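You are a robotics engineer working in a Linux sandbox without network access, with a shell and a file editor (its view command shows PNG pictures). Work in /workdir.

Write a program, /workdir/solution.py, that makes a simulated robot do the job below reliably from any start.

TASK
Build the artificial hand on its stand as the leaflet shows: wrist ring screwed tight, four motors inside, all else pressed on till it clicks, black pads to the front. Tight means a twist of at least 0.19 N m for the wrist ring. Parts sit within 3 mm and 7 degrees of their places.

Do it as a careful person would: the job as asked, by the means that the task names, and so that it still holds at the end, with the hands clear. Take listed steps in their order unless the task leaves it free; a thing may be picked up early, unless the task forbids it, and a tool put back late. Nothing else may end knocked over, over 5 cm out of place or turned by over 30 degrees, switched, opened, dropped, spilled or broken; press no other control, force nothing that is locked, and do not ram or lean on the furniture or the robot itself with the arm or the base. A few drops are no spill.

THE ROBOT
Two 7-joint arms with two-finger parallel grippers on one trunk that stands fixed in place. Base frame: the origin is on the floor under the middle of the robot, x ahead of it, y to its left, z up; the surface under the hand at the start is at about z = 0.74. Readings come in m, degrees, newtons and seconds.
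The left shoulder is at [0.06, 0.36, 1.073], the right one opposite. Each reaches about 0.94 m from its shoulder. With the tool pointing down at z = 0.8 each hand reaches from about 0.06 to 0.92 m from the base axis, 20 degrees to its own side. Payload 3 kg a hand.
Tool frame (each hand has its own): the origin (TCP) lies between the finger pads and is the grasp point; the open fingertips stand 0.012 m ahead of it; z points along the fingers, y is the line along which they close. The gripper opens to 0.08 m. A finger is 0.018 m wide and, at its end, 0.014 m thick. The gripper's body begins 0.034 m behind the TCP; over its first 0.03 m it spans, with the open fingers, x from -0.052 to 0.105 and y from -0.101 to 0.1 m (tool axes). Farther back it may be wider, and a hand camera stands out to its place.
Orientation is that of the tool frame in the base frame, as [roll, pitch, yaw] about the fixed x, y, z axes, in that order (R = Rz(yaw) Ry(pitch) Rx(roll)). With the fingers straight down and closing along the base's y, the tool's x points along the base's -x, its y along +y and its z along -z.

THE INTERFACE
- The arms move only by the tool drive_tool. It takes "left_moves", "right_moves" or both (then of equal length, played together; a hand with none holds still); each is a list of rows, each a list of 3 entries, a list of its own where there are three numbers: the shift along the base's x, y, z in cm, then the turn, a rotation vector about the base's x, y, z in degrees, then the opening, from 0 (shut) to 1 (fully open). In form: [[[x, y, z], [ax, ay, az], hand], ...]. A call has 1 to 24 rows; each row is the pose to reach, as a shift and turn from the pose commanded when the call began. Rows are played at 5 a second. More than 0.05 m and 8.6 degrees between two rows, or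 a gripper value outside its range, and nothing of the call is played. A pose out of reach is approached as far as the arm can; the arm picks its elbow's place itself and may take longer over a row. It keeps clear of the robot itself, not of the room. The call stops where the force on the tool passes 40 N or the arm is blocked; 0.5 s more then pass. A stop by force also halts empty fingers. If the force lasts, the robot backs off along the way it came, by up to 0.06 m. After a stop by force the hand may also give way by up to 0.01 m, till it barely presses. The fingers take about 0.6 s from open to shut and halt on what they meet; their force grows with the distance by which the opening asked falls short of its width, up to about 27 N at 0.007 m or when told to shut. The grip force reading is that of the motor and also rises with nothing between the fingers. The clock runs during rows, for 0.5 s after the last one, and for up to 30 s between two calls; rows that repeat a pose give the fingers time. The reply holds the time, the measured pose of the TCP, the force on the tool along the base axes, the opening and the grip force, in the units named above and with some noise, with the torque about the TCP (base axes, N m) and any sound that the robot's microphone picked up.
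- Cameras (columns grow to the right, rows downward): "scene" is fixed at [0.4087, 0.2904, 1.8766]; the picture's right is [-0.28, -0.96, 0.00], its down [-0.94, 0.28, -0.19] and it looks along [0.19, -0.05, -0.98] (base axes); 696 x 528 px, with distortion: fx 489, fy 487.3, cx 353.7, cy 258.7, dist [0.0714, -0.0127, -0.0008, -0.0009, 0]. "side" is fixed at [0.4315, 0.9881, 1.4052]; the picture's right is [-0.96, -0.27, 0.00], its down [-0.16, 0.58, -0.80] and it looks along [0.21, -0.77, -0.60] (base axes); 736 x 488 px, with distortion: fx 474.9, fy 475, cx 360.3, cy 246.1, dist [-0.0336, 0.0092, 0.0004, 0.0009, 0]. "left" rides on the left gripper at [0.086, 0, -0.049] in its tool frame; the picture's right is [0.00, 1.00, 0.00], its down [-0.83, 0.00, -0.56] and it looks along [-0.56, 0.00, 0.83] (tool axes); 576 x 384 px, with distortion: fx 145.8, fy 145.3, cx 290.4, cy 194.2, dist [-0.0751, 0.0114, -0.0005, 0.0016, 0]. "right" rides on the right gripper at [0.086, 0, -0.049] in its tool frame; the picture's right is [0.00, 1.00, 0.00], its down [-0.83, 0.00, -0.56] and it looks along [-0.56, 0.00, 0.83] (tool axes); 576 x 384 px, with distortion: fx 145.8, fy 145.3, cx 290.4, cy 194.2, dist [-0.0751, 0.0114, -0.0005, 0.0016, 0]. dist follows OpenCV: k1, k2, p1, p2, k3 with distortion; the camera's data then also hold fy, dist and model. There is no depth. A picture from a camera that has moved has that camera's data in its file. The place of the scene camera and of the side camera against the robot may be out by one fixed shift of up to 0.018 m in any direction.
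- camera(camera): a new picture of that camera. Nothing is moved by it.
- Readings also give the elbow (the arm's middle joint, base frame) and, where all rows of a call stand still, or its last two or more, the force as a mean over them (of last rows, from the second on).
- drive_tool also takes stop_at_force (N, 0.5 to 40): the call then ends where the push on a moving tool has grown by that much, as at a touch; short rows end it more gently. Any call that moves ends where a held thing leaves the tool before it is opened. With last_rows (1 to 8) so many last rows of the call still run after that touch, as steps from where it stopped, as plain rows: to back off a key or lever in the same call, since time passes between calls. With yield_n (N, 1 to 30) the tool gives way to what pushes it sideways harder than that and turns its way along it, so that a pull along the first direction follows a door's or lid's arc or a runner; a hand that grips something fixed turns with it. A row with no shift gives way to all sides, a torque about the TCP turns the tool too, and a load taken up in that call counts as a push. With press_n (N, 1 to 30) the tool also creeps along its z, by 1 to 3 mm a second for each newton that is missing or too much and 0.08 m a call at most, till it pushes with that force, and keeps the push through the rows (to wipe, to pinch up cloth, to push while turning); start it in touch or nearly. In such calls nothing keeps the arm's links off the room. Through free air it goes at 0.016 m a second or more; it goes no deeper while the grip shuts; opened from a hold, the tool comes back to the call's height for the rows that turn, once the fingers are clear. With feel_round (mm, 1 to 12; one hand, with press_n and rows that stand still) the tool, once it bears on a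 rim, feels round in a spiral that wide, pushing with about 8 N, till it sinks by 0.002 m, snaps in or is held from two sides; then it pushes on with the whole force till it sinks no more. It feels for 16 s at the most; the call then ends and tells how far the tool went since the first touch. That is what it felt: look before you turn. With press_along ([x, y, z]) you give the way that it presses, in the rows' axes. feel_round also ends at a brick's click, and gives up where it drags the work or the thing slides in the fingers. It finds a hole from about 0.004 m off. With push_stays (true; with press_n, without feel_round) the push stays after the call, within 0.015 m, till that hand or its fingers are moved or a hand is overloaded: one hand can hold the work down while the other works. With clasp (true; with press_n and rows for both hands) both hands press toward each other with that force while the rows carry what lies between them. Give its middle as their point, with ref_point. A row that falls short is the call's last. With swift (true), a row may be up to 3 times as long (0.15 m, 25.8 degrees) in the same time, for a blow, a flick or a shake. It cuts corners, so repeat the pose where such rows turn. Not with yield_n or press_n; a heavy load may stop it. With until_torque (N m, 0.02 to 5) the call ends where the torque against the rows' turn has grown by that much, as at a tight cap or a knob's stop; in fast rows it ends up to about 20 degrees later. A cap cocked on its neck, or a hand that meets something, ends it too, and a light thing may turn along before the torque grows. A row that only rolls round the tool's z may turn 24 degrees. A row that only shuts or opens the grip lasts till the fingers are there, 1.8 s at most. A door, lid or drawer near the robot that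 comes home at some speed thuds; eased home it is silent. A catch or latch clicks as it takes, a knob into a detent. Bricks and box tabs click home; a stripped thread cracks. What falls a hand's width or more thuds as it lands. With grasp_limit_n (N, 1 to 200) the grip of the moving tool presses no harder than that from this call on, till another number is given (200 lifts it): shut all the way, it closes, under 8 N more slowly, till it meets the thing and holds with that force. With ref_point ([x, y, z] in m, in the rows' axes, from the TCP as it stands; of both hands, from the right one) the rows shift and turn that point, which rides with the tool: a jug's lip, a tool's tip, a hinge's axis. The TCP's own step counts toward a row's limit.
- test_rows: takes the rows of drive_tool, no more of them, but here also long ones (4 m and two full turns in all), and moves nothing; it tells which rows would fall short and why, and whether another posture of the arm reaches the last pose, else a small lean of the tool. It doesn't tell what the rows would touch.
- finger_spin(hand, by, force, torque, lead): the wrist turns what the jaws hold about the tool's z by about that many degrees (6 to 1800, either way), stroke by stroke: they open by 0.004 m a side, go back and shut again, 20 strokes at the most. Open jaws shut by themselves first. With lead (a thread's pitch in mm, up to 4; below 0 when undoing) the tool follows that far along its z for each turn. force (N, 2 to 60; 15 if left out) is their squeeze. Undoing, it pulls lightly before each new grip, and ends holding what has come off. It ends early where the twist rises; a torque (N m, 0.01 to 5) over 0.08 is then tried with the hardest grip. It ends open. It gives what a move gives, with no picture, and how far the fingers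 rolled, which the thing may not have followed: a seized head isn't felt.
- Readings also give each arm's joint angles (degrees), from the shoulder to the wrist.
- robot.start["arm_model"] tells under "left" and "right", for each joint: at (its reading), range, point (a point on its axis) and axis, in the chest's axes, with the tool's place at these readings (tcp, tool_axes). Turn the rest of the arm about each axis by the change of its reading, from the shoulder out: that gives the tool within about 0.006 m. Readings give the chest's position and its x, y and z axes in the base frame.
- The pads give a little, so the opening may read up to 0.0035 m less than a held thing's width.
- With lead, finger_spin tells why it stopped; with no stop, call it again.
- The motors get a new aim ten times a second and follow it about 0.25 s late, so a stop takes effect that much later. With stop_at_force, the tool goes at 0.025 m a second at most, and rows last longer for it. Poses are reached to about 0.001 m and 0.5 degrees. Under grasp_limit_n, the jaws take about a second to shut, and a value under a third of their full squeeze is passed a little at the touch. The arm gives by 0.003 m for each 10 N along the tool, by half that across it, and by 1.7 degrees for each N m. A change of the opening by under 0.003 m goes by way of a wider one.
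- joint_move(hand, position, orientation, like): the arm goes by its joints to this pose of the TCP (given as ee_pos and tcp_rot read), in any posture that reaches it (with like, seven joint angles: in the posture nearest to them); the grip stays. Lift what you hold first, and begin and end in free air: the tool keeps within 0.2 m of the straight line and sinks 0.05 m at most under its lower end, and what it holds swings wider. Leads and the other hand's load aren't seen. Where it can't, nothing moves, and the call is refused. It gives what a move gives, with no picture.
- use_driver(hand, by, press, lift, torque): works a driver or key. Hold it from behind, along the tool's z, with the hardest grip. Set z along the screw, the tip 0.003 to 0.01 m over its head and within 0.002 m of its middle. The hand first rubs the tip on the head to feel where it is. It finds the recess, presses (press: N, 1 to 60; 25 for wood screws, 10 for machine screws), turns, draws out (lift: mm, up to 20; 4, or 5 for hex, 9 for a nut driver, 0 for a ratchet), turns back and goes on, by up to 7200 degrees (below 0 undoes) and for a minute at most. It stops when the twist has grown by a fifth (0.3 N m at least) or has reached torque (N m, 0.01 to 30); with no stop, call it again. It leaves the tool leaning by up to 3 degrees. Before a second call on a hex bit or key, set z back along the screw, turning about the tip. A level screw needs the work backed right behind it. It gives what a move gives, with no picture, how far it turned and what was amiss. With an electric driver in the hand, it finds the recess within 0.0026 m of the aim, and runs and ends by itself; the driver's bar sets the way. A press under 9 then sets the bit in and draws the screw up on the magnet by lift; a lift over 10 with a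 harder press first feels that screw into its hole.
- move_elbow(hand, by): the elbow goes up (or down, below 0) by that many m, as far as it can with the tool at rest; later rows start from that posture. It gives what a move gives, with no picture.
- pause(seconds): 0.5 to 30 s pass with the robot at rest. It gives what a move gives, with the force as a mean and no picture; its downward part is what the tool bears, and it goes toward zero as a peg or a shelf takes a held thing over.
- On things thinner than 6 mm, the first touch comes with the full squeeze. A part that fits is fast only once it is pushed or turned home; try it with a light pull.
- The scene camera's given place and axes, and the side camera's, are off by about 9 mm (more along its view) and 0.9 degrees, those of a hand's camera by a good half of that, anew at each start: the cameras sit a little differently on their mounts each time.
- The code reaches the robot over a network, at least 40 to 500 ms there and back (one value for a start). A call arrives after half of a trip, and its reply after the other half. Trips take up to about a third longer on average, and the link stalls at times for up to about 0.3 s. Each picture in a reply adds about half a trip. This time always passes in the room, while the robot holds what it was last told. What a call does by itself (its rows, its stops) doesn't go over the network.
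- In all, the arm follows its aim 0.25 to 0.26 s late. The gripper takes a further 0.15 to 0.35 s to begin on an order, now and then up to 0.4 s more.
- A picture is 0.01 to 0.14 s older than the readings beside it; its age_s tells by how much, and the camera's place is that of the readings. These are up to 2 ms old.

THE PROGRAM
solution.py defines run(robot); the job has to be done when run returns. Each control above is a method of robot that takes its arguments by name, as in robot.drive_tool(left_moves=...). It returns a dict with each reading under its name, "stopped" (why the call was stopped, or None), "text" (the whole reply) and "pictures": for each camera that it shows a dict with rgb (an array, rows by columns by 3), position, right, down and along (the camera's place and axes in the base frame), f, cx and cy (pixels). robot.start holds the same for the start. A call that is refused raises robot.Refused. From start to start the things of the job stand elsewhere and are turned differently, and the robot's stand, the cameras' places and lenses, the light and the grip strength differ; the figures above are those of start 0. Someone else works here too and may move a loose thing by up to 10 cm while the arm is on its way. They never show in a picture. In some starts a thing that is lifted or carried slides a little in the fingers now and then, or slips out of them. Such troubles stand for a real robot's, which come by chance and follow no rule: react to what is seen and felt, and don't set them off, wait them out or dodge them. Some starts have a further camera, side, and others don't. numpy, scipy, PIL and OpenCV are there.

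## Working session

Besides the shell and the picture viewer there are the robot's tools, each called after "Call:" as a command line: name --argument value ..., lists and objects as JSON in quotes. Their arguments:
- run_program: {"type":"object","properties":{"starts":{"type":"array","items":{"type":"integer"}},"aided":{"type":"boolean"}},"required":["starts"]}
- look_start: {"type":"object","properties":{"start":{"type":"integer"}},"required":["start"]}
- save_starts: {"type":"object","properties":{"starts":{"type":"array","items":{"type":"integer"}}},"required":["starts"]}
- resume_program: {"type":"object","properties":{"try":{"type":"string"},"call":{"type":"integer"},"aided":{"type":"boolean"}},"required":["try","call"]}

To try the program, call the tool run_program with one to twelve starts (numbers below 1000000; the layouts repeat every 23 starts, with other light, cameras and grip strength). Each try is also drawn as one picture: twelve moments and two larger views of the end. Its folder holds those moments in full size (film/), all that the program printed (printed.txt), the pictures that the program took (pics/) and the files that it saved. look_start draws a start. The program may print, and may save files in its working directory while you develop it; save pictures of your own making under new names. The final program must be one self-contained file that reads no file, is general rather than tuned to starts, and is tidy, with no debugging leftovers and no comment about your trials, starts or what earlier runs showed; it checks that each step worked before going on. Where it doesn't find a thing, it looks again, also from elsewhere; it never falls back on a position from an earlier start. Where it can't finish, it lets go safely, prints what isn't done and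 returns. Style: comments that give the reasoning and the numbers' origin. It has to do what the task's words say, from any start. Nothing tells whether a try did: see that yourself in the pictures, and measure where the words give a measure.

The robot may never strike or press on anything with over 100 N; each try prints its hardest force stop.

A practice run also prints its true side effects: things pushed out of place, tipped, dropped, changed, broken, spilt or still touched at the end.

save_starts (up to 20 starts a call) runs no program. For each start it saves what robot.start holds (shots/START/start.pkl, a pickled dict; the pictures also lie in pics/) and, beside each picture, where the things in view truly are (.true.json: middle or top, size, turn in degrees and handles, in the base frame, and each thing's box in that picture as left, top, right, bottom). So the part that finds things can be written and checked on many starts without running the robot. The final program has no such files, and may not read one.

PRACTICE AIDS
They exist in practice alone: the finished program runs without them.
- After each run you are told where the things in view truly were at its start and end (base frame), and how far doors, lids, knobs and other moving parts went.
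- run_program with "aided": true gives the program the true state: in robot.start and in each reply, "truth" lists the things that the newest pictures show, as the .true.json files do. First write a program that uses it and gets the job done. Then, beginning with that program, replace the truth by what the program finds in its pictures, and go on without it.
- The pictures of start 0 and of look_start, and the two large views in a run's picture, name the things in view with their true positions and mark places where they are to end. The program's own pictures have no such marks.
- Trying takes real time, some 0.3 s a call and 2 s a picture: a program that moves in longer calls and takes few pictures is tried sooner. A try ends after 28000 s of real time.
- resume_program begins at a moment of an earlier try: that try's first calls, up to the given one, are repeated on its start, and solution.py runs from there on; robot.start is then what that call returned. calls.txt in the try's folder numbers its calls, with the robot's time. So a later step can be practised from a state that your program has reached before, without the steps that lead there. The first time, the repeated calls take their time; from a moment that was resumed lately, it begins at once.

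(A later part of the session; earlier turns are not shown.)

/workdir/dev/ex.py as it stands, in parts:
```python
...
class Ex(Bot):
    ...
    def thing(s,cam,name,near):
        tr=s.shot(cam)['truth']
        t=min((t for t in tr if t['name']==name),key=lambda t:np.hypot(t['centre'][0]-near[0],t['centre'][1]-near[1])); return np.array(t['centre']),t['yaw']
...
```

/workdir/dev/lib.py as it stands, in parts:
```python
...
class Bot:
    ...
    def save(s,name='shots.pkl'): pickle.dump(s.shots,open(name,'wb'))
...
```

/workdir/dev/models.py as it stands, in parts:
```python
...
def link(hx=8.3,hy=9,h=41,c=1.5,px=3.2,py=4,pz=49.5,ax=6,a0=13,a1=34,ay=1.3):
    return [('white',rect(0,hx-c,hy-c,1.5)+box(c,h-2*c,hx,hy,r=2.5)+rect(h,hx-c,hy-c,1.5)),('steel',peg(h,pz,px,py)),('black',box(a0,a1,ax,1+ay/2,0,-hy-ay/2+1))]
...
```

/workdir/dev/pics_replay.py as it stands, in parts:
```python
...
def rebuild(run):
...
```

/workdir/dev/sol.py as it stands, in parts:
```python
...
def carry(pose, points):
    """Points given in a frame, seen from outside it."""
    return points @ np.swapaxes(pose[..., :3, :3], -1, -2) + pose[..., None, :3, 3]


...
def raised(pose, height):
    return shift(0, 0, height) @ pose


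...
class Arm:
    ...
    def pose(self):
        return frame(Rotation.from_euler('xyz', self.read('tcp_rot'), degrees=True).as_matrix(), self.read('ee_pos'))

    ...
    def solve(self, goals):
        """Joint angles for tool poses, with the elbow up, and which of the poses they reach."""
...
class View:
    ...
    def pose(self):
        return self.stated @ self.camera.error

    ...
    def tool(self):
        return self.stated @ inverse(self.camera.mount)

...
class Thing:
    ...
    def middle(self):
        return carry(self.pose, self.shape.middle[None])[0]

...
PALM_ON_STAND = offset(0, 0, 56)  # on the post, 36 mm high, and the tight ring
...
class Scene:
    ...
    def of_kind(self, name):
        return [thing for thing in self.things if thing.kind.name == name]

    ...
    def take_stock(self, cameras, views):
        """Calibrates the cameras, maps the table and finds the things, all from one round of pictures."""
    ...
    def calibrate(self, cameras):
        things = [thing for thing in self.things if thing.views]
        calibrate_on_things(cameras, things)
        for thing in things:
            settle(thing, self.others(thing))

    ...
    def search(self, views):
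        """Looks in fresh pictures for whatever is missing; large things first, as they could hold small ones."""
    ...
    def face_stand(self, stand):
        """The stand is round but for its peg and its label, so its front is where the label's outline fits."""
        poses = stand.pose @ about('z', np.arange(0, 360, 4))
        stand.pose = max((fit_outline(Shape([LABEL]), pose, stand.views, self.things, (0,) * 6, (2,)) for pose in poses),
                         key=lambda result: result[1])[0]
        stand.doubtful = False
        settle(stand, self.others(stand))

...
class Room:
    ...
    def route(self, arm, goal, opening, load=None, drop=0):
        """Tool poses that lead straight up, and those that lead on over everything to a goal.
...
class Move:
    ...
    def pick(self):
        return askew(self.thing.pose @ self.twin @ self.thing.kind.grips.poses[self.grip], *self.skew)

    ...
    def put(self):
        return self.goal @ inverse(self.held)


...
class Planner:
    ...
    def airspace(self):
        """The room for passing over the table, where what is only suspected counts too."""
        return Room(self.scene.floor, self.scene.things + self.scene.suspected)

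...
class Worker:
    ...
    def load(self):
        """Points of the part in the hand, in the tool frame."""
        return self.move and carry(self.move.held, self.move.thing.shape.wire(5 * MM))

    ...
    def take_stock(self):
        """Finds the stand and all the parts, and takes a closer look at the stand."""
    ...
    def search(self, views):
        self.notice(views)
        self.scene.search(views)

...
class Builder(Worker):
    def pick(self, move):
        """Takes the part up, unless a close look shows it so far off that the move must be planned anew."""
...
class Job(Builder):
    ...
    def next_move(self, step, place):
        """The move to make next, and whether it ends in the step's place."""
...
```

Call:
run_program --starts '[130,131,132,133,134,135]'

```text
start 130: the program ran to its end; ended at 929 s after 403 calls; force stops 0; side effects: none; picture: runs/056_start130/film.png
truly, at the start (base frame, m): finger motor middle [0.878, 0.587, 0.757], turned -147.0 degrees; finger motor middle [0.76, 0.473, 0.759], turned -90.0 degrees; finger motor middle [0.76, 0.427, 0.759], turned -90.0 degrees; finger motor middle [0.76, 0.381, 0.759], turned -90.0 degrees; wrist ring middle [0.832, 0.313, 0.75], turned -93.0 degrees; hand palm middle [0.948, 0.37, 0.777], turned -95.0 degrees; knuckle bar middle [0.656, 0.036, 0.758], turned 173.0 degrees; finger link middle [0.784, 0.219, 0.765], turned 42.0 degrees; fingertip middle [0.64, 0.153, 0.762], turned -77.0 degrees; finger link middle [0.697, 0.501, 0.765], turned -150.0 degrees; fingertip middle [0.702, -0.228, 0.762], turned 133.0 degrees; finger link middle [0.595, 0.182, 0.765], turned -29.0 degrees; fingertip middle [0.724, -0.078, 0.762], turned -137.0 degrees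; finger link middle [0.687, 0.613, 0.765], turned -174.0 degrees; fingertip middle [0.741, -0.137, 0.762], turned -23.0 degrees; thumb link middle [0.696, 0.429, 0.762], turned 131.0 degrees
truly, at the end (base frame, m): finger motor middle [0.878, 0.587, 0.757], turned -147.0 degrees; finger motor middle [0.76, 0.473, 0.759], turned -90.0 degrees; finger motor middle [0.76, 0.427, 0.759], turned -90.0 degrees; finger motor middle [0.76, 0.381, 0.759], turned -90.0 degrees; wrist ring middle [0.76, 0.11, 0.786], turned -173.0 degrees; hand palm middle [1.005, 0.234, 0.775], turned -132.0 degrees; knuckle bar middle [0.656, 0.036, 0.758], turned 173.0 degrees; finger link middle [0.784, 0.219, 0.765], turned 42.0 degrees; fingertip middle [0.64, 0.153, 0.762], turned -77.0 degrees; finger link middle [0.697, 0.501, 0.765], turned -150.0 degrees; fingertip middle [0.702, -0.228, 0.762], turned 133.0 degrees; finger link middle [0.595, 0.182, 0.765], turned -29.0 degrees; fingertip middle [0.724, -0.078, 0.762], turned -137.0 degrees; finger link middle [0.687, 0.613, 0.765], turned -174.0 degrees; fingertip middle [0.741, -0.137, 0.762], turned -23.0 degrees; thumb link middle [0.696, 0.429, 0.762], turned 131.0 degrees
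wrist ring: the fingers did not close on the palm as meant
wrist ring: the palm slipped out
wrist ring: the wrist ring is not where it was
palm: the palm is not where it was
palm: the palm is not where it was
palm: none is to be found
palm: none is to be found
palm: none is to be found
palm: none is to be found
palm: none is to be found
palm: none is to be found
palm: none is to be found
palm: none is to be found
palm: none is to be found
palm: none is to be found
Giving up: Trouble('the palm could not be fitted')
Not done: palm, motor, motor, motor, motor, knuckle bar, battery, thumb link, thumb tip, finger link, finger link, finger link, finger link, fingertip, fingertip, fingertip, fingertip

start 131: the program ran to its end; ended at 1158 s after 547 calls; force stops 0; side effects: none; picture: runs/056_start131/film.png
truly, at the start (base frame, m): finger motor middle [0.737, 0.567, 0.759], turned -67.0 degrees; finger motor middle [0.755, 0.524, 0.759], turned -67.0 degrees; finger motor middle [0.772, 0.482, 0.759], turned -67.0 degrees; finger motor middle [0.724, 0.333, 0.757], turned 105.0 degrees; wrist ring middle [0.671, 0.3, 0.75], turned 102.0 degrees; hand palm middle [0.676, 0.181, 0.777], turned 84.0 degrees; knuckle bar middle [0.809, -0.004, 0.758], turned 128.0 degrees; finger link middle [0.553, 0.5, 0.765], turned 118.0 degrees; fingertip middle [0.572, 0.005, 0.762], turned 144.0 degrees; finger link middle [0.885, 0.33, 0.765], turned -84.0 degrees; fingertip middle [0.752, 0.112, 0.774], turned 177.0 degrees; finger link middle [0.55, 0.143, 0.765], turned -52.0 degrees; fingertip middle [0.661, -0.001, 0.762], turned 90.0 degrees; finger link middle [0.833, 0.304, 0.765], turned 89.0 degrees; fingertip middle [0.689, -0.276,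 0.749], turned 81.0 degrees; thumb link middle [0.781, 0.371, 0.762], turned 110.0 degrees
truly, at the end (base frame, m): finger motor middle [0.76, 0.192, 0.866], turned -126.0 degrees; finger motor middle [0.76, 0.128, 0.866], turned -94.0 degrees; finger motor middle [0.76, 0.17, 0.866], turned -102.0 degrees; finger motor middle [0.761, 0.15, 0.866], turned 79.0 degrees; wrist ring middle [0.76, 0.16, 0.786], turned 176.0 degrees; hand palm middle [0.768, 0.148, 0.834], turned -90.0 degrees; knuckle bar middle [0.759, 0.16, 0.89], turned -90.0 degrees; finger link middle [0.759, 0.149, 0.923], turned -90.0 degrees; fingertip middle [0.757, 0.129, 0.958], turned -90.0 degrees; finger link middle [0.759, 0.191, 0.916], turned -89.0 degrees; fingertip middle [0.757, 0.149, 0.961], turned -90.0 degrees; finger link middle [0.759, 0.128, 0.92], turned -90.0 degrees; fingertip middle [0.757, 0.17, 0.958], turned -89.0 degrees; finger link middle [0.759, 0.17, 0.92], turned -90.0 degrees; fingertip middle [0.757, 0.191, 0.954], turned -90.0 degrees; thumb link middle [0.756, 0.096, 0.851], turned -90.0 degrees
wrist ring: the knuckle bar is not where it was
thumb tip: the thumb tip slipped out
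thumb tip: the thumb tip slipped out
Every part is fitted.

start 132: the program ran to its end; ended at 876 s after 443 calls; force stops 0; side effects: none; picture: runs/056_start132/film.png
truly, at the start (base frame, m): finger motor middle [0.716, 0.624, 0.757], turned 108.0 degrees; finger motor middle [0.786, 0.554, 0.759], turned -83.0 degrees; finger motor middle [0.791, 0.508, 0.759], turned -83.0 degrees; finger motor middle [0.797, 0.462, 0.759], turned -83.0 degrees; wrist ring middle [0.823, 0.305, 0.75], turned -173.0 degrees; hand palm middle [0.888, 0.186, 0.777], turned 73.0 degrees; knuckle bar middle [0.652, 0.149, 0.758], turned -169.0 degrees; finger link middle [0.723, 0.662, 0.75], turned -151.0 degrees; fingertip middle [0.719, -0.37, 0.762], turned -138.0 degrees; finger link middle [0.66, 0.628, 0.765], turned 25.0 degrees; fingertip middle [0.755, -0.307, 0.762], turned 146.0 degrees; finger link middle [0.601, 0.627, 0.765], turned 168.0 degrees; fingertip middle [0.614, -0.238, 0.762], turned 20.0 degrees; finger link middle [0.703, 0.3, 0.765], turned -66.0 degrees; fingertip middle [0.614, -0.194, 0.762], turned -98.0 degrees; thumb link middle [0.704, 0.082, 0.762], turned -111.0 degrees
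truly, at the end (base frame, m): finger motor middle [0.81, 0.15, 0.866], turned 53.0 degrees; finger motor middle [0.811, 0.128, 0.866], turned -115.0 degrees; finger motor middle [0.81, 0.191, 0.866], turned -130.0 degrees; finger motor middle [0.81, 0.171, 0.866], turned -114.0 degrees; wrist ring middle [0.81, 0.16, 0.786], turned -177.0 degrees; hand palm middle [0.818, 0.148, 0.834], turned -90.0 degrees; knuckle bar middle [0.809, 0.16, 0.89], turned -90.0 degrees; finger link middle [0.809, 0.191, 0.916], turned -90.0 degrees; fingertip middle [0.807, 0.17, 0.958], turned -89.0 degrees; finger link middle [0.809, 0.149, 0.923], turned -90.0 degrees; fingertip middle [0.807, 0.15, 0.961], turned -90.0 degrees; finger link middle [0.809, 0.17, 0.92], turned -90.0 degrees; fingertip middle [0.807, 0.191, 0.954], turned -90.0 degrees; finger link middle [0.809, 0.128, 0.92], turned -90.0 degrees; fingertip middle [0.807, 0.129, 0.958], turned -90.0 degrees; thumb link middle [0.806, 0.096, 0.851], turned -91.0 degrees
Every part is fitted.

start 133: the program ran to its end; ended at 991 s after 447 calls; force stops 0; side effects: none; picture: runs/056_start133/film.png
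truly, at the start (base frame, m): finger motor middle [0.764, 0.493, 0.759], turned -95.0 degrees; finger motor middle [0.76, 0.447, 0.759], turned -95.0 degrees; finger motor middle [0.756, 0.401, 0.759], turned -95.0 degrees; finger motor middle [0.698, 0.318, 0.757], turned 173.0 degrees; wrist ring middle [0.588, 0.192, 0.75], turned 82.0 degrees; hand palm middle [0.804, 0.188, 0.777], turned 122.0 degrees; knuckle bar middle [0.685, -0.01, 0.758], turned 27.0 degrees; finger link middle [0.617, 0.58, 0.765], turned -37.0 degrees; fingertip middle [0.745, -0.173, 0.762], turned -123.0 degrees; finger link middle [0.834, 0.303, 0.765], turned -73.0 degrees; fingertip middle [0.748, -0.099, 0.762], turned -1.0 degrees; finger link middle [0.837, 0.385, 0.75], turned -111.0 degrees; fingertip middle [0.555, -0.164, 0.762], turned -167.0 degrees; finger link middle [0.657, 0.126, 0.765], turned 99.0 degrees; fingertip middle [0.865, -0.145, 0.762], turned 21.0 degrees; thumb link middle [0.855, 0.428, 0.762], turned -109.0 degrees
truly, at the end (base frame, m): finger motor middle [0.761, 0.079, 0.866], turned -121.0 degrees; finger motor middle [0.76, 0.12, 0.866], turned -137.0 degrees; finger motor middle [0.76, 0.141, 0.866], turned -135.0 degrees; finger motor middle [0.76, 0.099, 0.866], turned 152.0 degrees; wrist ring middle [0.76, 0.11, 0.786], turned 88.0 degrees; hand palm middle [0.768, 0.098, 0.834], turned -90.0 degrees; knuckle bar middle [0.759, 0.11, 0.89], turned -90.0 degrees; finger link middle [0.759, 0.078, 0.92], turned -90.0 degrees; fingertip middle [0.757, 0.121, 0.958], turned -90.0 degrees; finger link middle [0.759, 0.099, 0.923], turned -90.0 degrees; fingertip middle [0.757, 0.099, 0.961], turned -88.0 degrees; finger link middle [0.759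, 0.141, 0.916], turned -90.0 degrees; fingertip middle [0.757, 0.078, 0.958], turned -90.0 degrees; finger link middle [0.759, 0.12, 0.92], turned -90.0 degrees; fingertip middle [0.757, 0.141, 0.954], turned -90.0 degrees; thumb link middle [0.756, 0.046, 0.851], turned -91.0 degrees
Every part is fitted.

start 134: the program ran to its end; ended at 1024 s after 425 calls; force stops 0; side effects: none; picture: runs/056_start134/film.png
truly, at the start (base frame, m): finger motor middle [0.762, 0.581, 0.759], turned -92.0 degrees; finger motor middle [0.761, 0.535, 0.759], turned -92.0 degrees; finger motor middle [0.76, 0.489, 0.759], turned -92.0 degrees; finger motor middle [0.801, 0.292, 0.757], turned 148.0 degrees; wrist ring middle [0.639, 0.271, 0.75], turned -16.0 degrees; hand palm middle [0.535, 0.376, 0.777], turned 93.0 degrees; knuckle bar middle [0.761, 0.042, 0.758], turned 168.0 degrees; finger link middle [0.877, 0.534, 0.765], turned -103.0 degrees; fingertip middle [0.575, 0.227, 0.762], turned -36.0 degrees; finger link middle [0.839, 0.668, 0.765], turned 69.0 degrees; fingertip middle [0.586, 0.087, 0.762], turned -163.0 degrees; finger link middle [0.6, 0.545, 0.775], turned 137.0 degrees; fingertip middle [0.787, -0.134, 0.762], turned -135.0 degrees; finger link middle [0.686, 0.536, 0.765], turned 92.0 degrees; fingertip middle [0.772, -0.057, 0.762], turned -62.0 degrees; thumb link middle [0.618, 0.016, 0.762], turned -124.0 degrees
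truly, at the end (base frame, m): finger motor middle [0.76, 0.129, 0.866], turned -126.0 degrees; finger motor middle [0.76, 0.15, 0.866], turned -132.0 degrees; finger motor middle [0.76, 0.17, 0.866], turned -136.0 degrees; finger motor middle [0.76, 0.191, 0.866], turned 131.0 degrees; wrist ring middle [0.76, 0.16, 0.786], turned 21.0 degrees; hand palm middle [0.768, 0.148, 0.834], turned -90.0 degrees; knuckle bar middle [0.759, 0.16, 0.89], turned -90.0 degrees; finger link middle [0.759, 0.191, 0.916], turned -90.0 degrees; fingertip middle [0.757, 0.15, 0.961], turned -90.0 degrees; finger link middle [0.759, 0.17, 0.92], turned -90.0 degrees; fingertip middle [0.757, 0.128, 0.958], turned -90.0 degrees; finger link middle [0.759, 0.129, 0.92], turned -90.0 degrees; fingertip middle [0.757, 0.192, 0.954], turned -90.0 degrees; finger link middle [0.759, 0.149, 0.923], turned -90.0 degrees; fingertip middle [0.757, 0.171, 0.958], turned -90.0 degrees; thumb link middle [0.756, 0.096, 0.851], turned -90.0 degrees
Every part is fitted.

start 135: the program ran to its end; ended at 814 s after 423 calls; force stops 0; side effects: none; picture: runs/056_start135/film.png
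truly, at the start (base frame, m): finger motor middle [0.802, 0.593, 0.759], turned -98.0 degrees; finger motor middle [0.795, 0.548, 0.759], turned -98.0 degrees; finger motor middle [0.788, 0.502, 0.759], turned -98.0 degrees; finger motor middle [0.782, 0.457, 0.759], turned -98.0 degrees; wrist ring middle [0.757, 0.244, 0.75], turned 98.0 degrees; hand palm middle [0.55, 0.113, 0.777], turned -90.0 degrees; knuckle bar middle [0.773, 0.34, 0.758], turned 126.0 degrees; finger link middle [0.864, 0.258, 0.765], turned -45.0 degrees; fingertip middle [0.771, 0.13, 0.774], turned 115.0 degrees; finger link middle [0.706, 0.576, 0.765], turned 10.0 degrees; fingertip middle [0.802, 0.016, 0.762], turned 129.0 degrees; finger link middle [0.55, 0.259, 0.765], turned -74.0 degrees; fingertip middle [0.695, -0.126, 0.762], turned -104.0 degrees; finger link middle [0.868, 0.158, 0.765], turned 1.0 degrees; fingertip middle [0.668, 0.038, 0.762], turned 85.0 degrees; thumb link middle [0.655, 0.161, 0.762], turned 113.0 degrees
truly, at the end (base frame, m): finger motor middle [0.76, 0.192, 0.866], turned -150.0 degrees; finger motor middle [0.76, 0.128, 0.866], turned -128.0 degrees; finger motor middle [0.76, 0.149, 0.866], turned -146.0 degrees; finger motor middle [0.76, 0.17, 0.866], turned -129.0 degrees; wrist ring middle [0.76, 0.16, 0.786], turned 85.0 degrees; hand palm middle [0.768, 0.147, 0.834], turned -90.0 degrees; knuckle bar middle [0.759, 0.16, 0.89], turned -90.0 degrees; finger link middle [0.759, 0.149, 0.923], turned -90.0 degrees; fingertip middle [0.757, 0.128, 0.958], turned -89.0 degrees; finger link middle [0.759, 0.171, 0.92], turned -91.0 degrees; fingertip middle [0.757, 0.191, 0.954], turned -90.0 degrees; finger link middle [0.759, 0.128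, 0.92], turned -90.0 degrees; fingertip middle [0.757, 0.149, 0.961], turned -90.0 degrees; finger link middle [0.759, 0.191, 0.916], turned -90.0 degrees; fingertip middle [0.757, 0.17, 0.958], turned -90.0 degrees; thumb link middle [0.756, 0.096, 0.851], turned -89.0 degrees
Every part is fitted.
```

View /workdir/runs/056_start130/film.png

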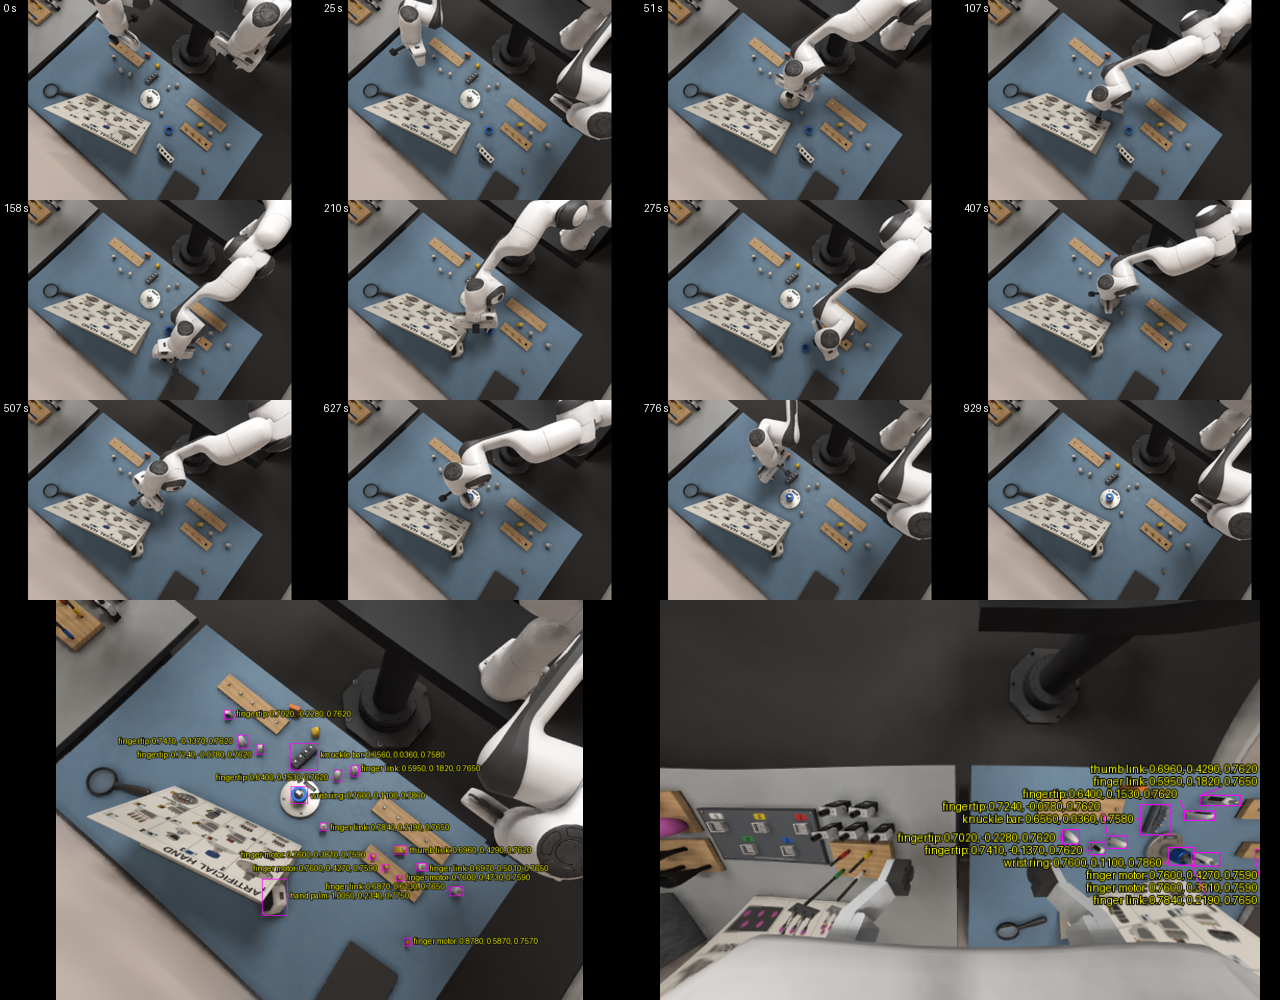

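```bash
cd /workdir; ls runs/056_start130; ls runs/056_start130/pics | grep png | tr '\n' ' '; echo; awk 'NR>=50 && NR<=175' runs/056_start130/calls.txt | cut -c1-200
```

```text
calls.txt
film
film.png
pics
printed.txt
solution.py
000_left.png 000_right.png 000_scene.png 000_side.png 004_right.png 006_right.png 008_right.png 011_right.png 013_right.png 016_right.png 018_right.png 021_right.png 023_right.png 029_left.png 031_left.png 033_left.png 036_left.png 038_left.png 041_left.png 043_left.png 045_left.png 048_left.png 050_left.png 053_left.png 055_left.png 057_left.png 060_left.png 063_left.png 065_left.png 068_left.png 073_right.png 078_left.png 089_left.png 091_left.png 093_left.png 095_left.png 098_left.png 104_left.png 108_left.png 110_left.png 112_left.png 115_left.png 120_left.png 122_left.png 124_left.png 126_left.png 131_left.png 133_left.png 136_left.png 138_left.png 140_left.png 144_left.png 146_left.png 148_left.png 150_left.png 153_left.png 158_left.png 160_left.png 170_left.png 175_left.png 178_left.png 185_left.png 190_right.png 192_right.png 194_right.png 196_right.png 198_right.png 201_right.png 203_right.png 205_right.png 207_right.png 212_left.png 214_left.png 217_left.png 219_left.png 221_left.png 223_left.png 225_left.png 227_left.png 229_left.png 231_left.png 233_left.png 235_left.png 238_left.png 240_left.png 243_right.png 246_right.png 248_right.png 250_right.png 252_right.png 254_right.png 256_right.png 258_right.png 260_right.png 266_left.png 268_left.png 270_left.png 272_left.png 274_left.png 276_left.png 278_left.png 280_left.png 282_left.png 284_left.png 286_left.png 289_left.png 291_left.png 293_left.png 296_left.png 298_left.png 301_left.png 303_left.png 305_left.png 308_left.png 310_left.png 312_left.png 316_right.png 318_right.png 320_right.png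 322_right.png 324_right.png 326_right.png 328_right.png 330_right.png 333_right.png 335_right.png 339_left.png 341_left.png 343_left.png 345_left.png 347_left.png 349_left.png 351_left.png 353_left.png 355_left.png 358_left.png 360_left.png 362_left.png 364_left.png 366_left.png 369_right.png 371_right.png 373_right.png 376_right.png 378_right.png 380_right.png 382_right.png 384_right.png 386_right.png 391_left.png 393_left.png 395_left.png 397_left.png 399_left.png 401_left.png 404_left.png 406_left.png 408_left.png 410_left.png 412_left.png 414_left.png 416_left.png 418_left.png 421_left.png 425_left.png 430_left.png 432_left.png 434_left.png 437_left.png 439_left.png 441_left.png 445_right.png 
50 107.2 s drive_tool
51 107.3 s camera
52 112.4 s drive_tool
53 112.5 s camera
54 117.6 s drive_tool
55 117.7 s camera
56 122.3 s drive_tool
57 126.1 s drive_tool
58 129.6 s drive_tool
59 129.7 s camera
60 149.1 s drive_tool
61 152.1 s drive_tool
62 155.1 s drive_tool
63 155.2 s camera
64 156.3 s drive_tool
65 158.1 s drive_tool
66 159.8 s drive_tool
67 161.5 s drive_tool
68 162.7 s drive_tool
69 164.0 s drive_tool
70 165.2 s drive_tool
71 169.1 s drive_tool
72 169.2 s camera
73 171.1 s drive_tool
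74 171.2 s camera
75 173.8 s drive_tool
76 173.9 s camera
77 176.3 s drive_tool
78 176.4 s camera
79 188.3 s drive_tool
80 188.4 s camera
81 189.7 s drive_tool
82 191.4 s drive_tool
83 193.5 s drive_tool
84 195.5 s drive_tool
85 196.8 s drive_tool
86 196.9 s camera
87 199.3 s drive_tool
88 203.2 s drive_tool
89 203.3 s camera
90 205.2 s drive_tool
91 205.2 s camera
92 207.1 s drive_tool
93 207.2 s camera
94 210.1 s drive_tool
95 210.2 s camera
96 218.3 s drive_tool
97 220.1 s joint_move
98 223.8 s drive_tool
99 223.8 s camera
100 225.7 s drive_tool
101 225.8 s camera
102 228.7 s drive_tool
103 228.8 s camera
104 231.0 s drive_tool
105 231.1 s camera
106 241.5 s drive_tool
107 243.4 s joint_move
108 247.8 s drive_tool
109 247.9 s camera
110 253.3 s drive_tool
111 253.4 s camera
112 256.3 s drive_tool
113 256.3 s camera
114 260.2 s drive_tool
115 260.3 s camera
116 264.2 s drive_tool
117 264.3 s camera
118 274.8 s drive_tool
119 277.6 s drive_tool
120 277.7 s camera
121 280.4 s drive_tool
122 280.4 s camera
123 285.1 s drive_tool
124 285.2 s camera
125 287.5 s drive_tool
126 287.6 s camera
127 298.8 s drive_tool
128 298.9 s camera
129 300.1 s drive_tool
130 301.5 s drive_tool
131 303.2 s drive_tool
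132 304.4 s drive_tool
133 304.5 s camera
134 308.9 s drive_tool
135 309.0 s camera
136 310.0 s drive_tool
137 311.9 s drive_tool
138 312.7 s drive_tool
139 313.7 s drive_tool
140 314.9 s drive_tool
141 318.8 s drive_tool
142 320.3 s joint_move
143 324.7 s drive_tool
144 324.8 s camera
145 325.9 s drive_tool
146 327.5 s drive_tool
147 329.2 s drive_tool
148 330.4 s drive_tool
149 330.4 s camera
150 333.9 s drive_tool
151 334.0 s camera
152 335.4 s drive_tool
153 338.2 s drive_tool
154 407.4 s finger_spin
155 430.9 s finger_spin
156 431.0 s camera
157 433.0 s drive_tool
158 434.4 s drive_tool
159 438.5 s drive_tool
160 441.7 s drive_tool
161 441.8 s camera
162 444.1 s drive_tool
163 444.2 s camera
164 446.5 s drive_tool
165 446.6 s camera
166 449.5 s drive_tool
167 449.6 s camera
168 452.5 s drive_tool
169 452.5 s camera
170 455.0 s drive_tool
171 455.1 s camera
172 458.4 s drive_tool
173 458.5 s camera
174 461.4 s drive_tool
175 461.5 s camera
```

```bash
cd /workdir; python - <<'EOF'
import json, numpy as np
from PIL import Image, ImageDraw
R='runs/056_start130/pics/'
ks=[78,89,91,93,95,98,104,108,110,112,115,120]
ims=[]
for k in ks:
    im=Image.open(f'{R}{k:03d}_left.png').convert('RGB'); j=json.load(open(f'{R}{k:03d}_left.json'))
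    print(k,np.round(j['position'],3),np.round(j['along'],2),np.round(j['right'],2))
    ImageDraw.Draw(im).text((5,5),str(k),fill=(255,255,0)); ims.append(np.array(im))
Image.fromarray(np.vstack([np.hstack(ims[i:i+3]) for i in range(0,12,3)])).save('v/p130.png')
EOF
ls runs/056_start130/film
```

```text
78 [0.968 0.45  0.92 ] [ 0.08 -0.2  -0.98] [ 0.6  -0.77  0.21]
89 [0.84  0.559 0.907] [ 0.46 -0.81 -0.35] [ 0.87  0.5  -0.  ]
91 [0.847 0.45  0.906] [ 0.72 -0.6  -0.36] [ 0.64  0.77 -0.  ]
93 [0.849 0.368 0.907] [ 0.94  0.   -0.35] [-0.    1.    0.01]
95 [0.848 0.287 0.922] [ 0.72  0.6  -0.35] [-0.64  0.77 -0.  ]
98 [0.854 0.296 0.836] [ 0.84  0.34 -0.42] [-0.45  0.87 -0.21]
104 [0.855 0.296 0.837] [ 0.84  0.34 -0.41] [-0.45  0.87 -0.21]
108 [0.851 0.445 0.888] [ 0.72 -0.6  -0.36] [ 0.64  0.77 -0.  ]
110 [0.852 0.388 0.889] [ 0.88 -0.32 -0.36] [ 0.34  0.94 -0.  ]
112 [0.846 0.342 0.89 ] [ 0.93  0.   -0.35] [0.   1.   0.01]
115 [0.803 0.202 0.889] [ 0.72  0.6  -0.35] [-0.64  0.77 -0.  ]
120 [0.821 0.472 0.89 ] [ 0.72 -0.6  -0.36] [0.64 0.77 0.  ]
00_0s.png
01_25s.png
02_51s.png
03_107s.png
04_158s.png
05_210s.png
06_275s.png
07_407s.png
08_507s.png
09_627s.png
10_776s.png
11_929s.png
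```

View /workdir/v/p130.png

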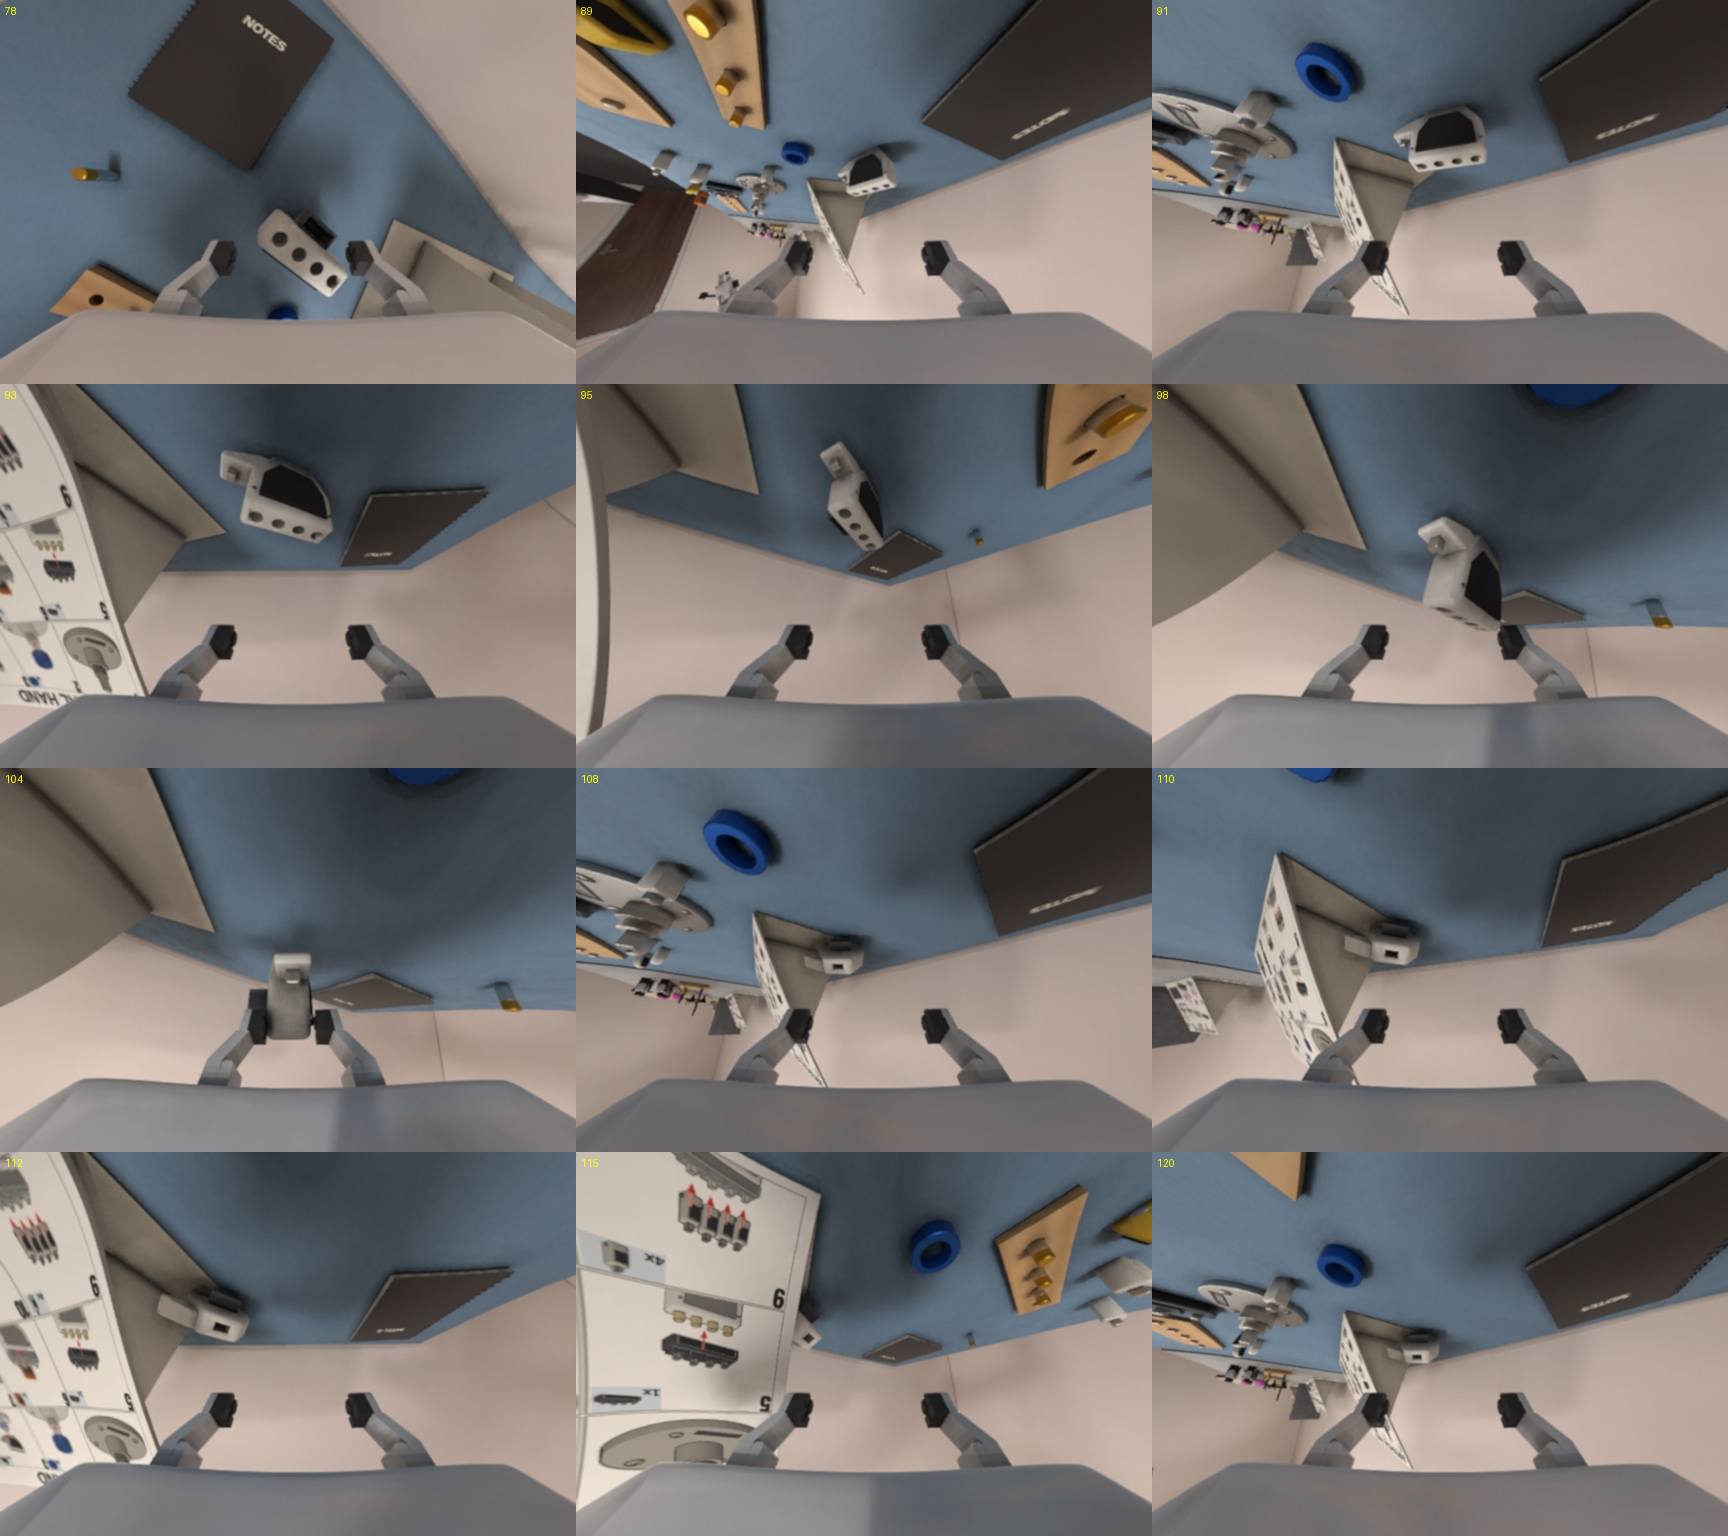

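```bash
cd /workdir/dev; cat > s130.py <<'EOF'
from pics_replay import *
import sol, types
cams,V=rebuild('/workdir/runs/056_start130')
ks=sorted(V)
start=pickle.load(open('/workdir/shots/129/start.pkl','rb'))
robot=types.SimpleNamespace(start=start,Refused=Exception)
job=Job(robot); sc=job.scene
sc.take_stock(list(cams.values()),[V[k] for k in ks[:23]])
stand,=sc.of_kind('stand'); stand.views+=[V[k] for k in ks[23:27]]; sc.face_stand(stand); sc.calibrate(list(cams.values()))
print([(x.kind.name,x.middle.round(3)) for x in sc.things],flush=True)
print('leaflet',carry(sc.things[0].pose,sc.things[0].shape.corners).round(3))
job.origin,sc.handled=stand.pose@PALM_ON_STAND,True
p0,=sc.of_kind('palm')
job.planner.working=job.arms[0]
def sh(m): return (type(m).__name__,m.thing.kind.name,m.arm.side,round(m.cost,1),m.skew,'pick',m.pick[:3,3].round(3),m.pick[:3,2].round(2),'put',m.put[:3,3].round(3),m.put[:3,2].round(2),m.width)
m,f=job.next_move(job.steps[0],job.origin@job.steps[0].place); print(sh(m),V[78].tool[:3,3])
sc.things.remove(p0); sc.search([V[k] for k in(89,91,93,95)])
p,=sc.of_kind('palm'); print(p.pose.round(3))
job.planner.failures=[(m.arm,m.pick)]
m,f=job.next_move(job.steps[0],job.origin@job.steps[0].place); print(sh(m),V[98].tool[:3,3])
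arm=m.arm; tool=V[104].tool; j=arm.solve(tool[None])[0][0]
job.link.readings=dict(start); job.link.readings.update({'left_ee_pos':tool[:3,3],'left_tcp_rot':Rotation.from_matrix(tool[:3,:3]).as_euler('xyz',degrees=True),'left_joint angles':np.degrees(j),'left_width':m.width})
sc.things.remove(p); job.move=m
up,on=job.planner.airspace().route(arm,raised(m.put,0.025),0,job.load(),0.025)
for r in np.concatenate([up,on]): print(r[:3,3].round(3),r[:3,2].round(2),r[:3,1].round(2),(r@m.held)[:3,3].round(3))
EOF
time OMP_NUM_THREADS=1 python s130.py
```

```text
[('leaflet', array([1.036, 0.035, 0.89 ])), ('stand', array([0.76 , 0.11 , 0.777])), ('palm', array([0.948, 0.369, 0.777])), ('knuckle bar', array([0.656, 0.036, 0.758])), ('wrist ring', array([0.831, 0.313, 0.75 ])), ('battery', array([ 0.561, -0.079,  0.763])), ('thumb tip', array([0.575, 0.015, 0.758])), ('thumb link', array([0.695, 0.429, 0.762])), ('motor', array([0.878, 0.586, 0.757])), ('motor', array([0.759, 0.473, 0.759])), ('motor', array([0.76 , 0.381, 0.759])), ('motor', array([0.76 , 0.426, 0.759])), ('fingertip', array([ 0.702, -0.228,  0.762])), ('finger link', array([0.687, 0.612, 0.765])), ('finger link', array([0.595, 0.182, 0.765])), ('fingertip', array([ 0.74 , -0.136,  0.762])), ('fingertip', array([0.639, 0.153, 0.762])), ('finger link', array([0.784, 0.219, 0.765])), ('fingertip', array([ 0.724, -0.077,  0.762])), ('finger link', array([0.697, 0.501, 0.765]))]
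leaflet [[ 0.967 -0.207  0.74 ]
 [ 1.133 -0.164  1.04 ]
 [ 1.212 -0.144  0.74 ]
 [ 0.859  0.214  0.74 ]
 [ 1.026  0.256  1.04 ]
 [ 1.105  0.277  0.74 ]]
('Move', 'palm', 'left', np.float64(7.4), (-40, -14), 'pick', array([0.941, 0.406, 0.805]), array([ 0.51,  0.17, -0.84]), 'put', array([0.663, 0.256, 0.805]), array([-0.25,  0.43, -0.87]), np.float64(0.033600000000000005)) [0.9398 0.406  0.8357]
[[-0.432  0.902  0.     0.956]
 [-0.902 -0.432 -0.     0.366]
 [-0.    -0.     1.     0.74 ]
 [ 0.     0.     0.     1.   ]]
('Move', 'palm', 'left', np.float64(9.0), (-30, 14), 'pick', array([0.942, 0.342, 0.805]), array([ 0.54,  0.07, -0.84]), 'put', array([0.708, 0.229, 0.805]), array([-0.43, -0.25, -0.87]), np.float64(0.033600000000000005)) [0.9414 0.3417 0.8374]
[0.943 0.342 0.86 ] [ 0.54  0.08 -0.84] [-0.45  0.87 -0.21] [0.975 0.342 0.797]
[0.943 0.342 0.882] [ 0.54  0.08 -0.84] [-0.45  0.87 -0.21] [0.975 0.342 0.819]
[0.943 0.342 0.904] [ 0.54  0.08 -0.84] [-0.45  0.87 -0.21] [0.975 0.342 0.841]
[0.943 0.342 0.926] [ 0.54  0.08 -0.84] [-0.45  0.87 -0.21] [0.975 0.342 0.863]
[0.943 0.342 0.926] [ 0.54  0.08 -0.84] [-0.45  0.87 -0.21] [0.975 0.342 0.863]
[0.934 0.338 0.924] [ 0.5   0.07 -0.86] [-0.37  0.92 -0.14] [0.963 0.338 0.86 ]
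[0.925 0.333 0.911] [ 0.47  0.06 -0.88] [-0.27  0.96 -0.08] [0.951 0.333 0.845]
[0.916 0.329 0.886] [ 0.44  0.04 -0.9 ] [-0.17  0.99 -0.03] [0.939 0.329 0.819]
[0.907 0.324 0.882] [ 0.4   0.03 -0.92] [-0.06  1.    0.01] [0.927 0.325 0.814]
[0.898 0.32  0.882] [ 0.36  0.02 -0.93] [0.06 1.   0.04] [0.915 0.321 0.813]
[0.889 0.316 0.882] [ 0.33  0.   -0.95] [0.18 0.98 0.07] [0.904 0.316 0.813]
[0.88  0.311 0.882] [ 0.29 -0.01 -0.96] [0.29 0.95 0.08] [0.892 0.312 0.812]
[0.87  0.307 0.882] [ 0.25 -0.02 -0.97] [0.41 0.91 0.09] [0.88  0.308 0.812]
[0.861 0.303 0.882] [ 0.21 -0.03 -0.98] [0.52 0.85 0.08] [0.869 0.303 0.811]
[0.852 0.298 0.882] [ 0.17 -0.05 -0.98] [0.62 0.78 0.07] [0.857 0.299 0.811]
[0.843 0.294 0.882] [ 0.14 -0.06 -0.99] [0.71 0.7  0.05] [0.846 0.295 0.811]
[0.834 0.29  0.882] [ 0.1  -0.07 -0.99] [0.79 0.61 0.03] [0.835 0.29  0.811]
[0.825 0.285 0.882] [ 0.06 -0.09 -0.99] [0.86 0.51 0.  ] [0.824 0.286 0.811]
[0.816 0.281 0.882] [ 0.02 -0.1  -0.99] [ 0.92  0.4  -0.02] [0.813 0.281 0.811]
[0.807 0.277 0.882] [-0.02 -0.11 -0.99] [ 0.96  0.28 -0.05] [0.802 0.276 0.811]
[0.798 0.272 0.882] [-0.06 -0.13 -0.99] [ 0.98  0.16 -0.08] [0.791 0.271 0.811]
[0.789 0.268 0.882] [-0.1  -0.14 -0.99] [ 0.99  0.04 -0.11] [0.781 0.266 0.812]
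[0.78  0.264 0.882] [-0.14 -0.15 -0.98] [ 0.99 -0.08 -0.13] [0.77  0.261 0.812]
[0.771 0.259 0.882] [-0.18 -0.17 -0.97] [ 0.97 -0.21 -0.14] [0.759 0.256 0.812]
[0.762 0.255 0.87 ] [-0.21 -0.18 -0.96] [ 0.93 -0.33 -0.15] [0.748 0.251 0.801]
[0.753 0.251 0.845] [-0.25 -0.19 -0.95] [ 0.89 -0.44 -0.15] [0.737 0.245 0.776]
[0.744 0.246 0.831] [-0.29 -0.2  -0.94] [ 0.83 -0.55 -0.14] [0.727 0.24  0.762]
[0.735 0.242 0.83 ] [-0.33 -0.22 -0.92] [ 0.76 -0.64 -0.12] [0.716 0.234 0.762]
[0.726 0.238 0.83 ] [-0.36 -0.23 -0.9 ] [ 0.68 -0.73 -0.09] [0.705 0.228 0.763]
[0.717 0.233 0.83 ] [-0.4  -0.24 -0.89] [ 0.59 -0.81 -0.05] [0.694 0.222 0.764]
[0.708 0.229 0.83 ] [-0.43 -0.25 -0.87] [ 0.5  -0.87 -0.  ] [0.683 0.216 0.765]
real	1m14.018s
user	1m12.703s
sys	0m1.490s
```

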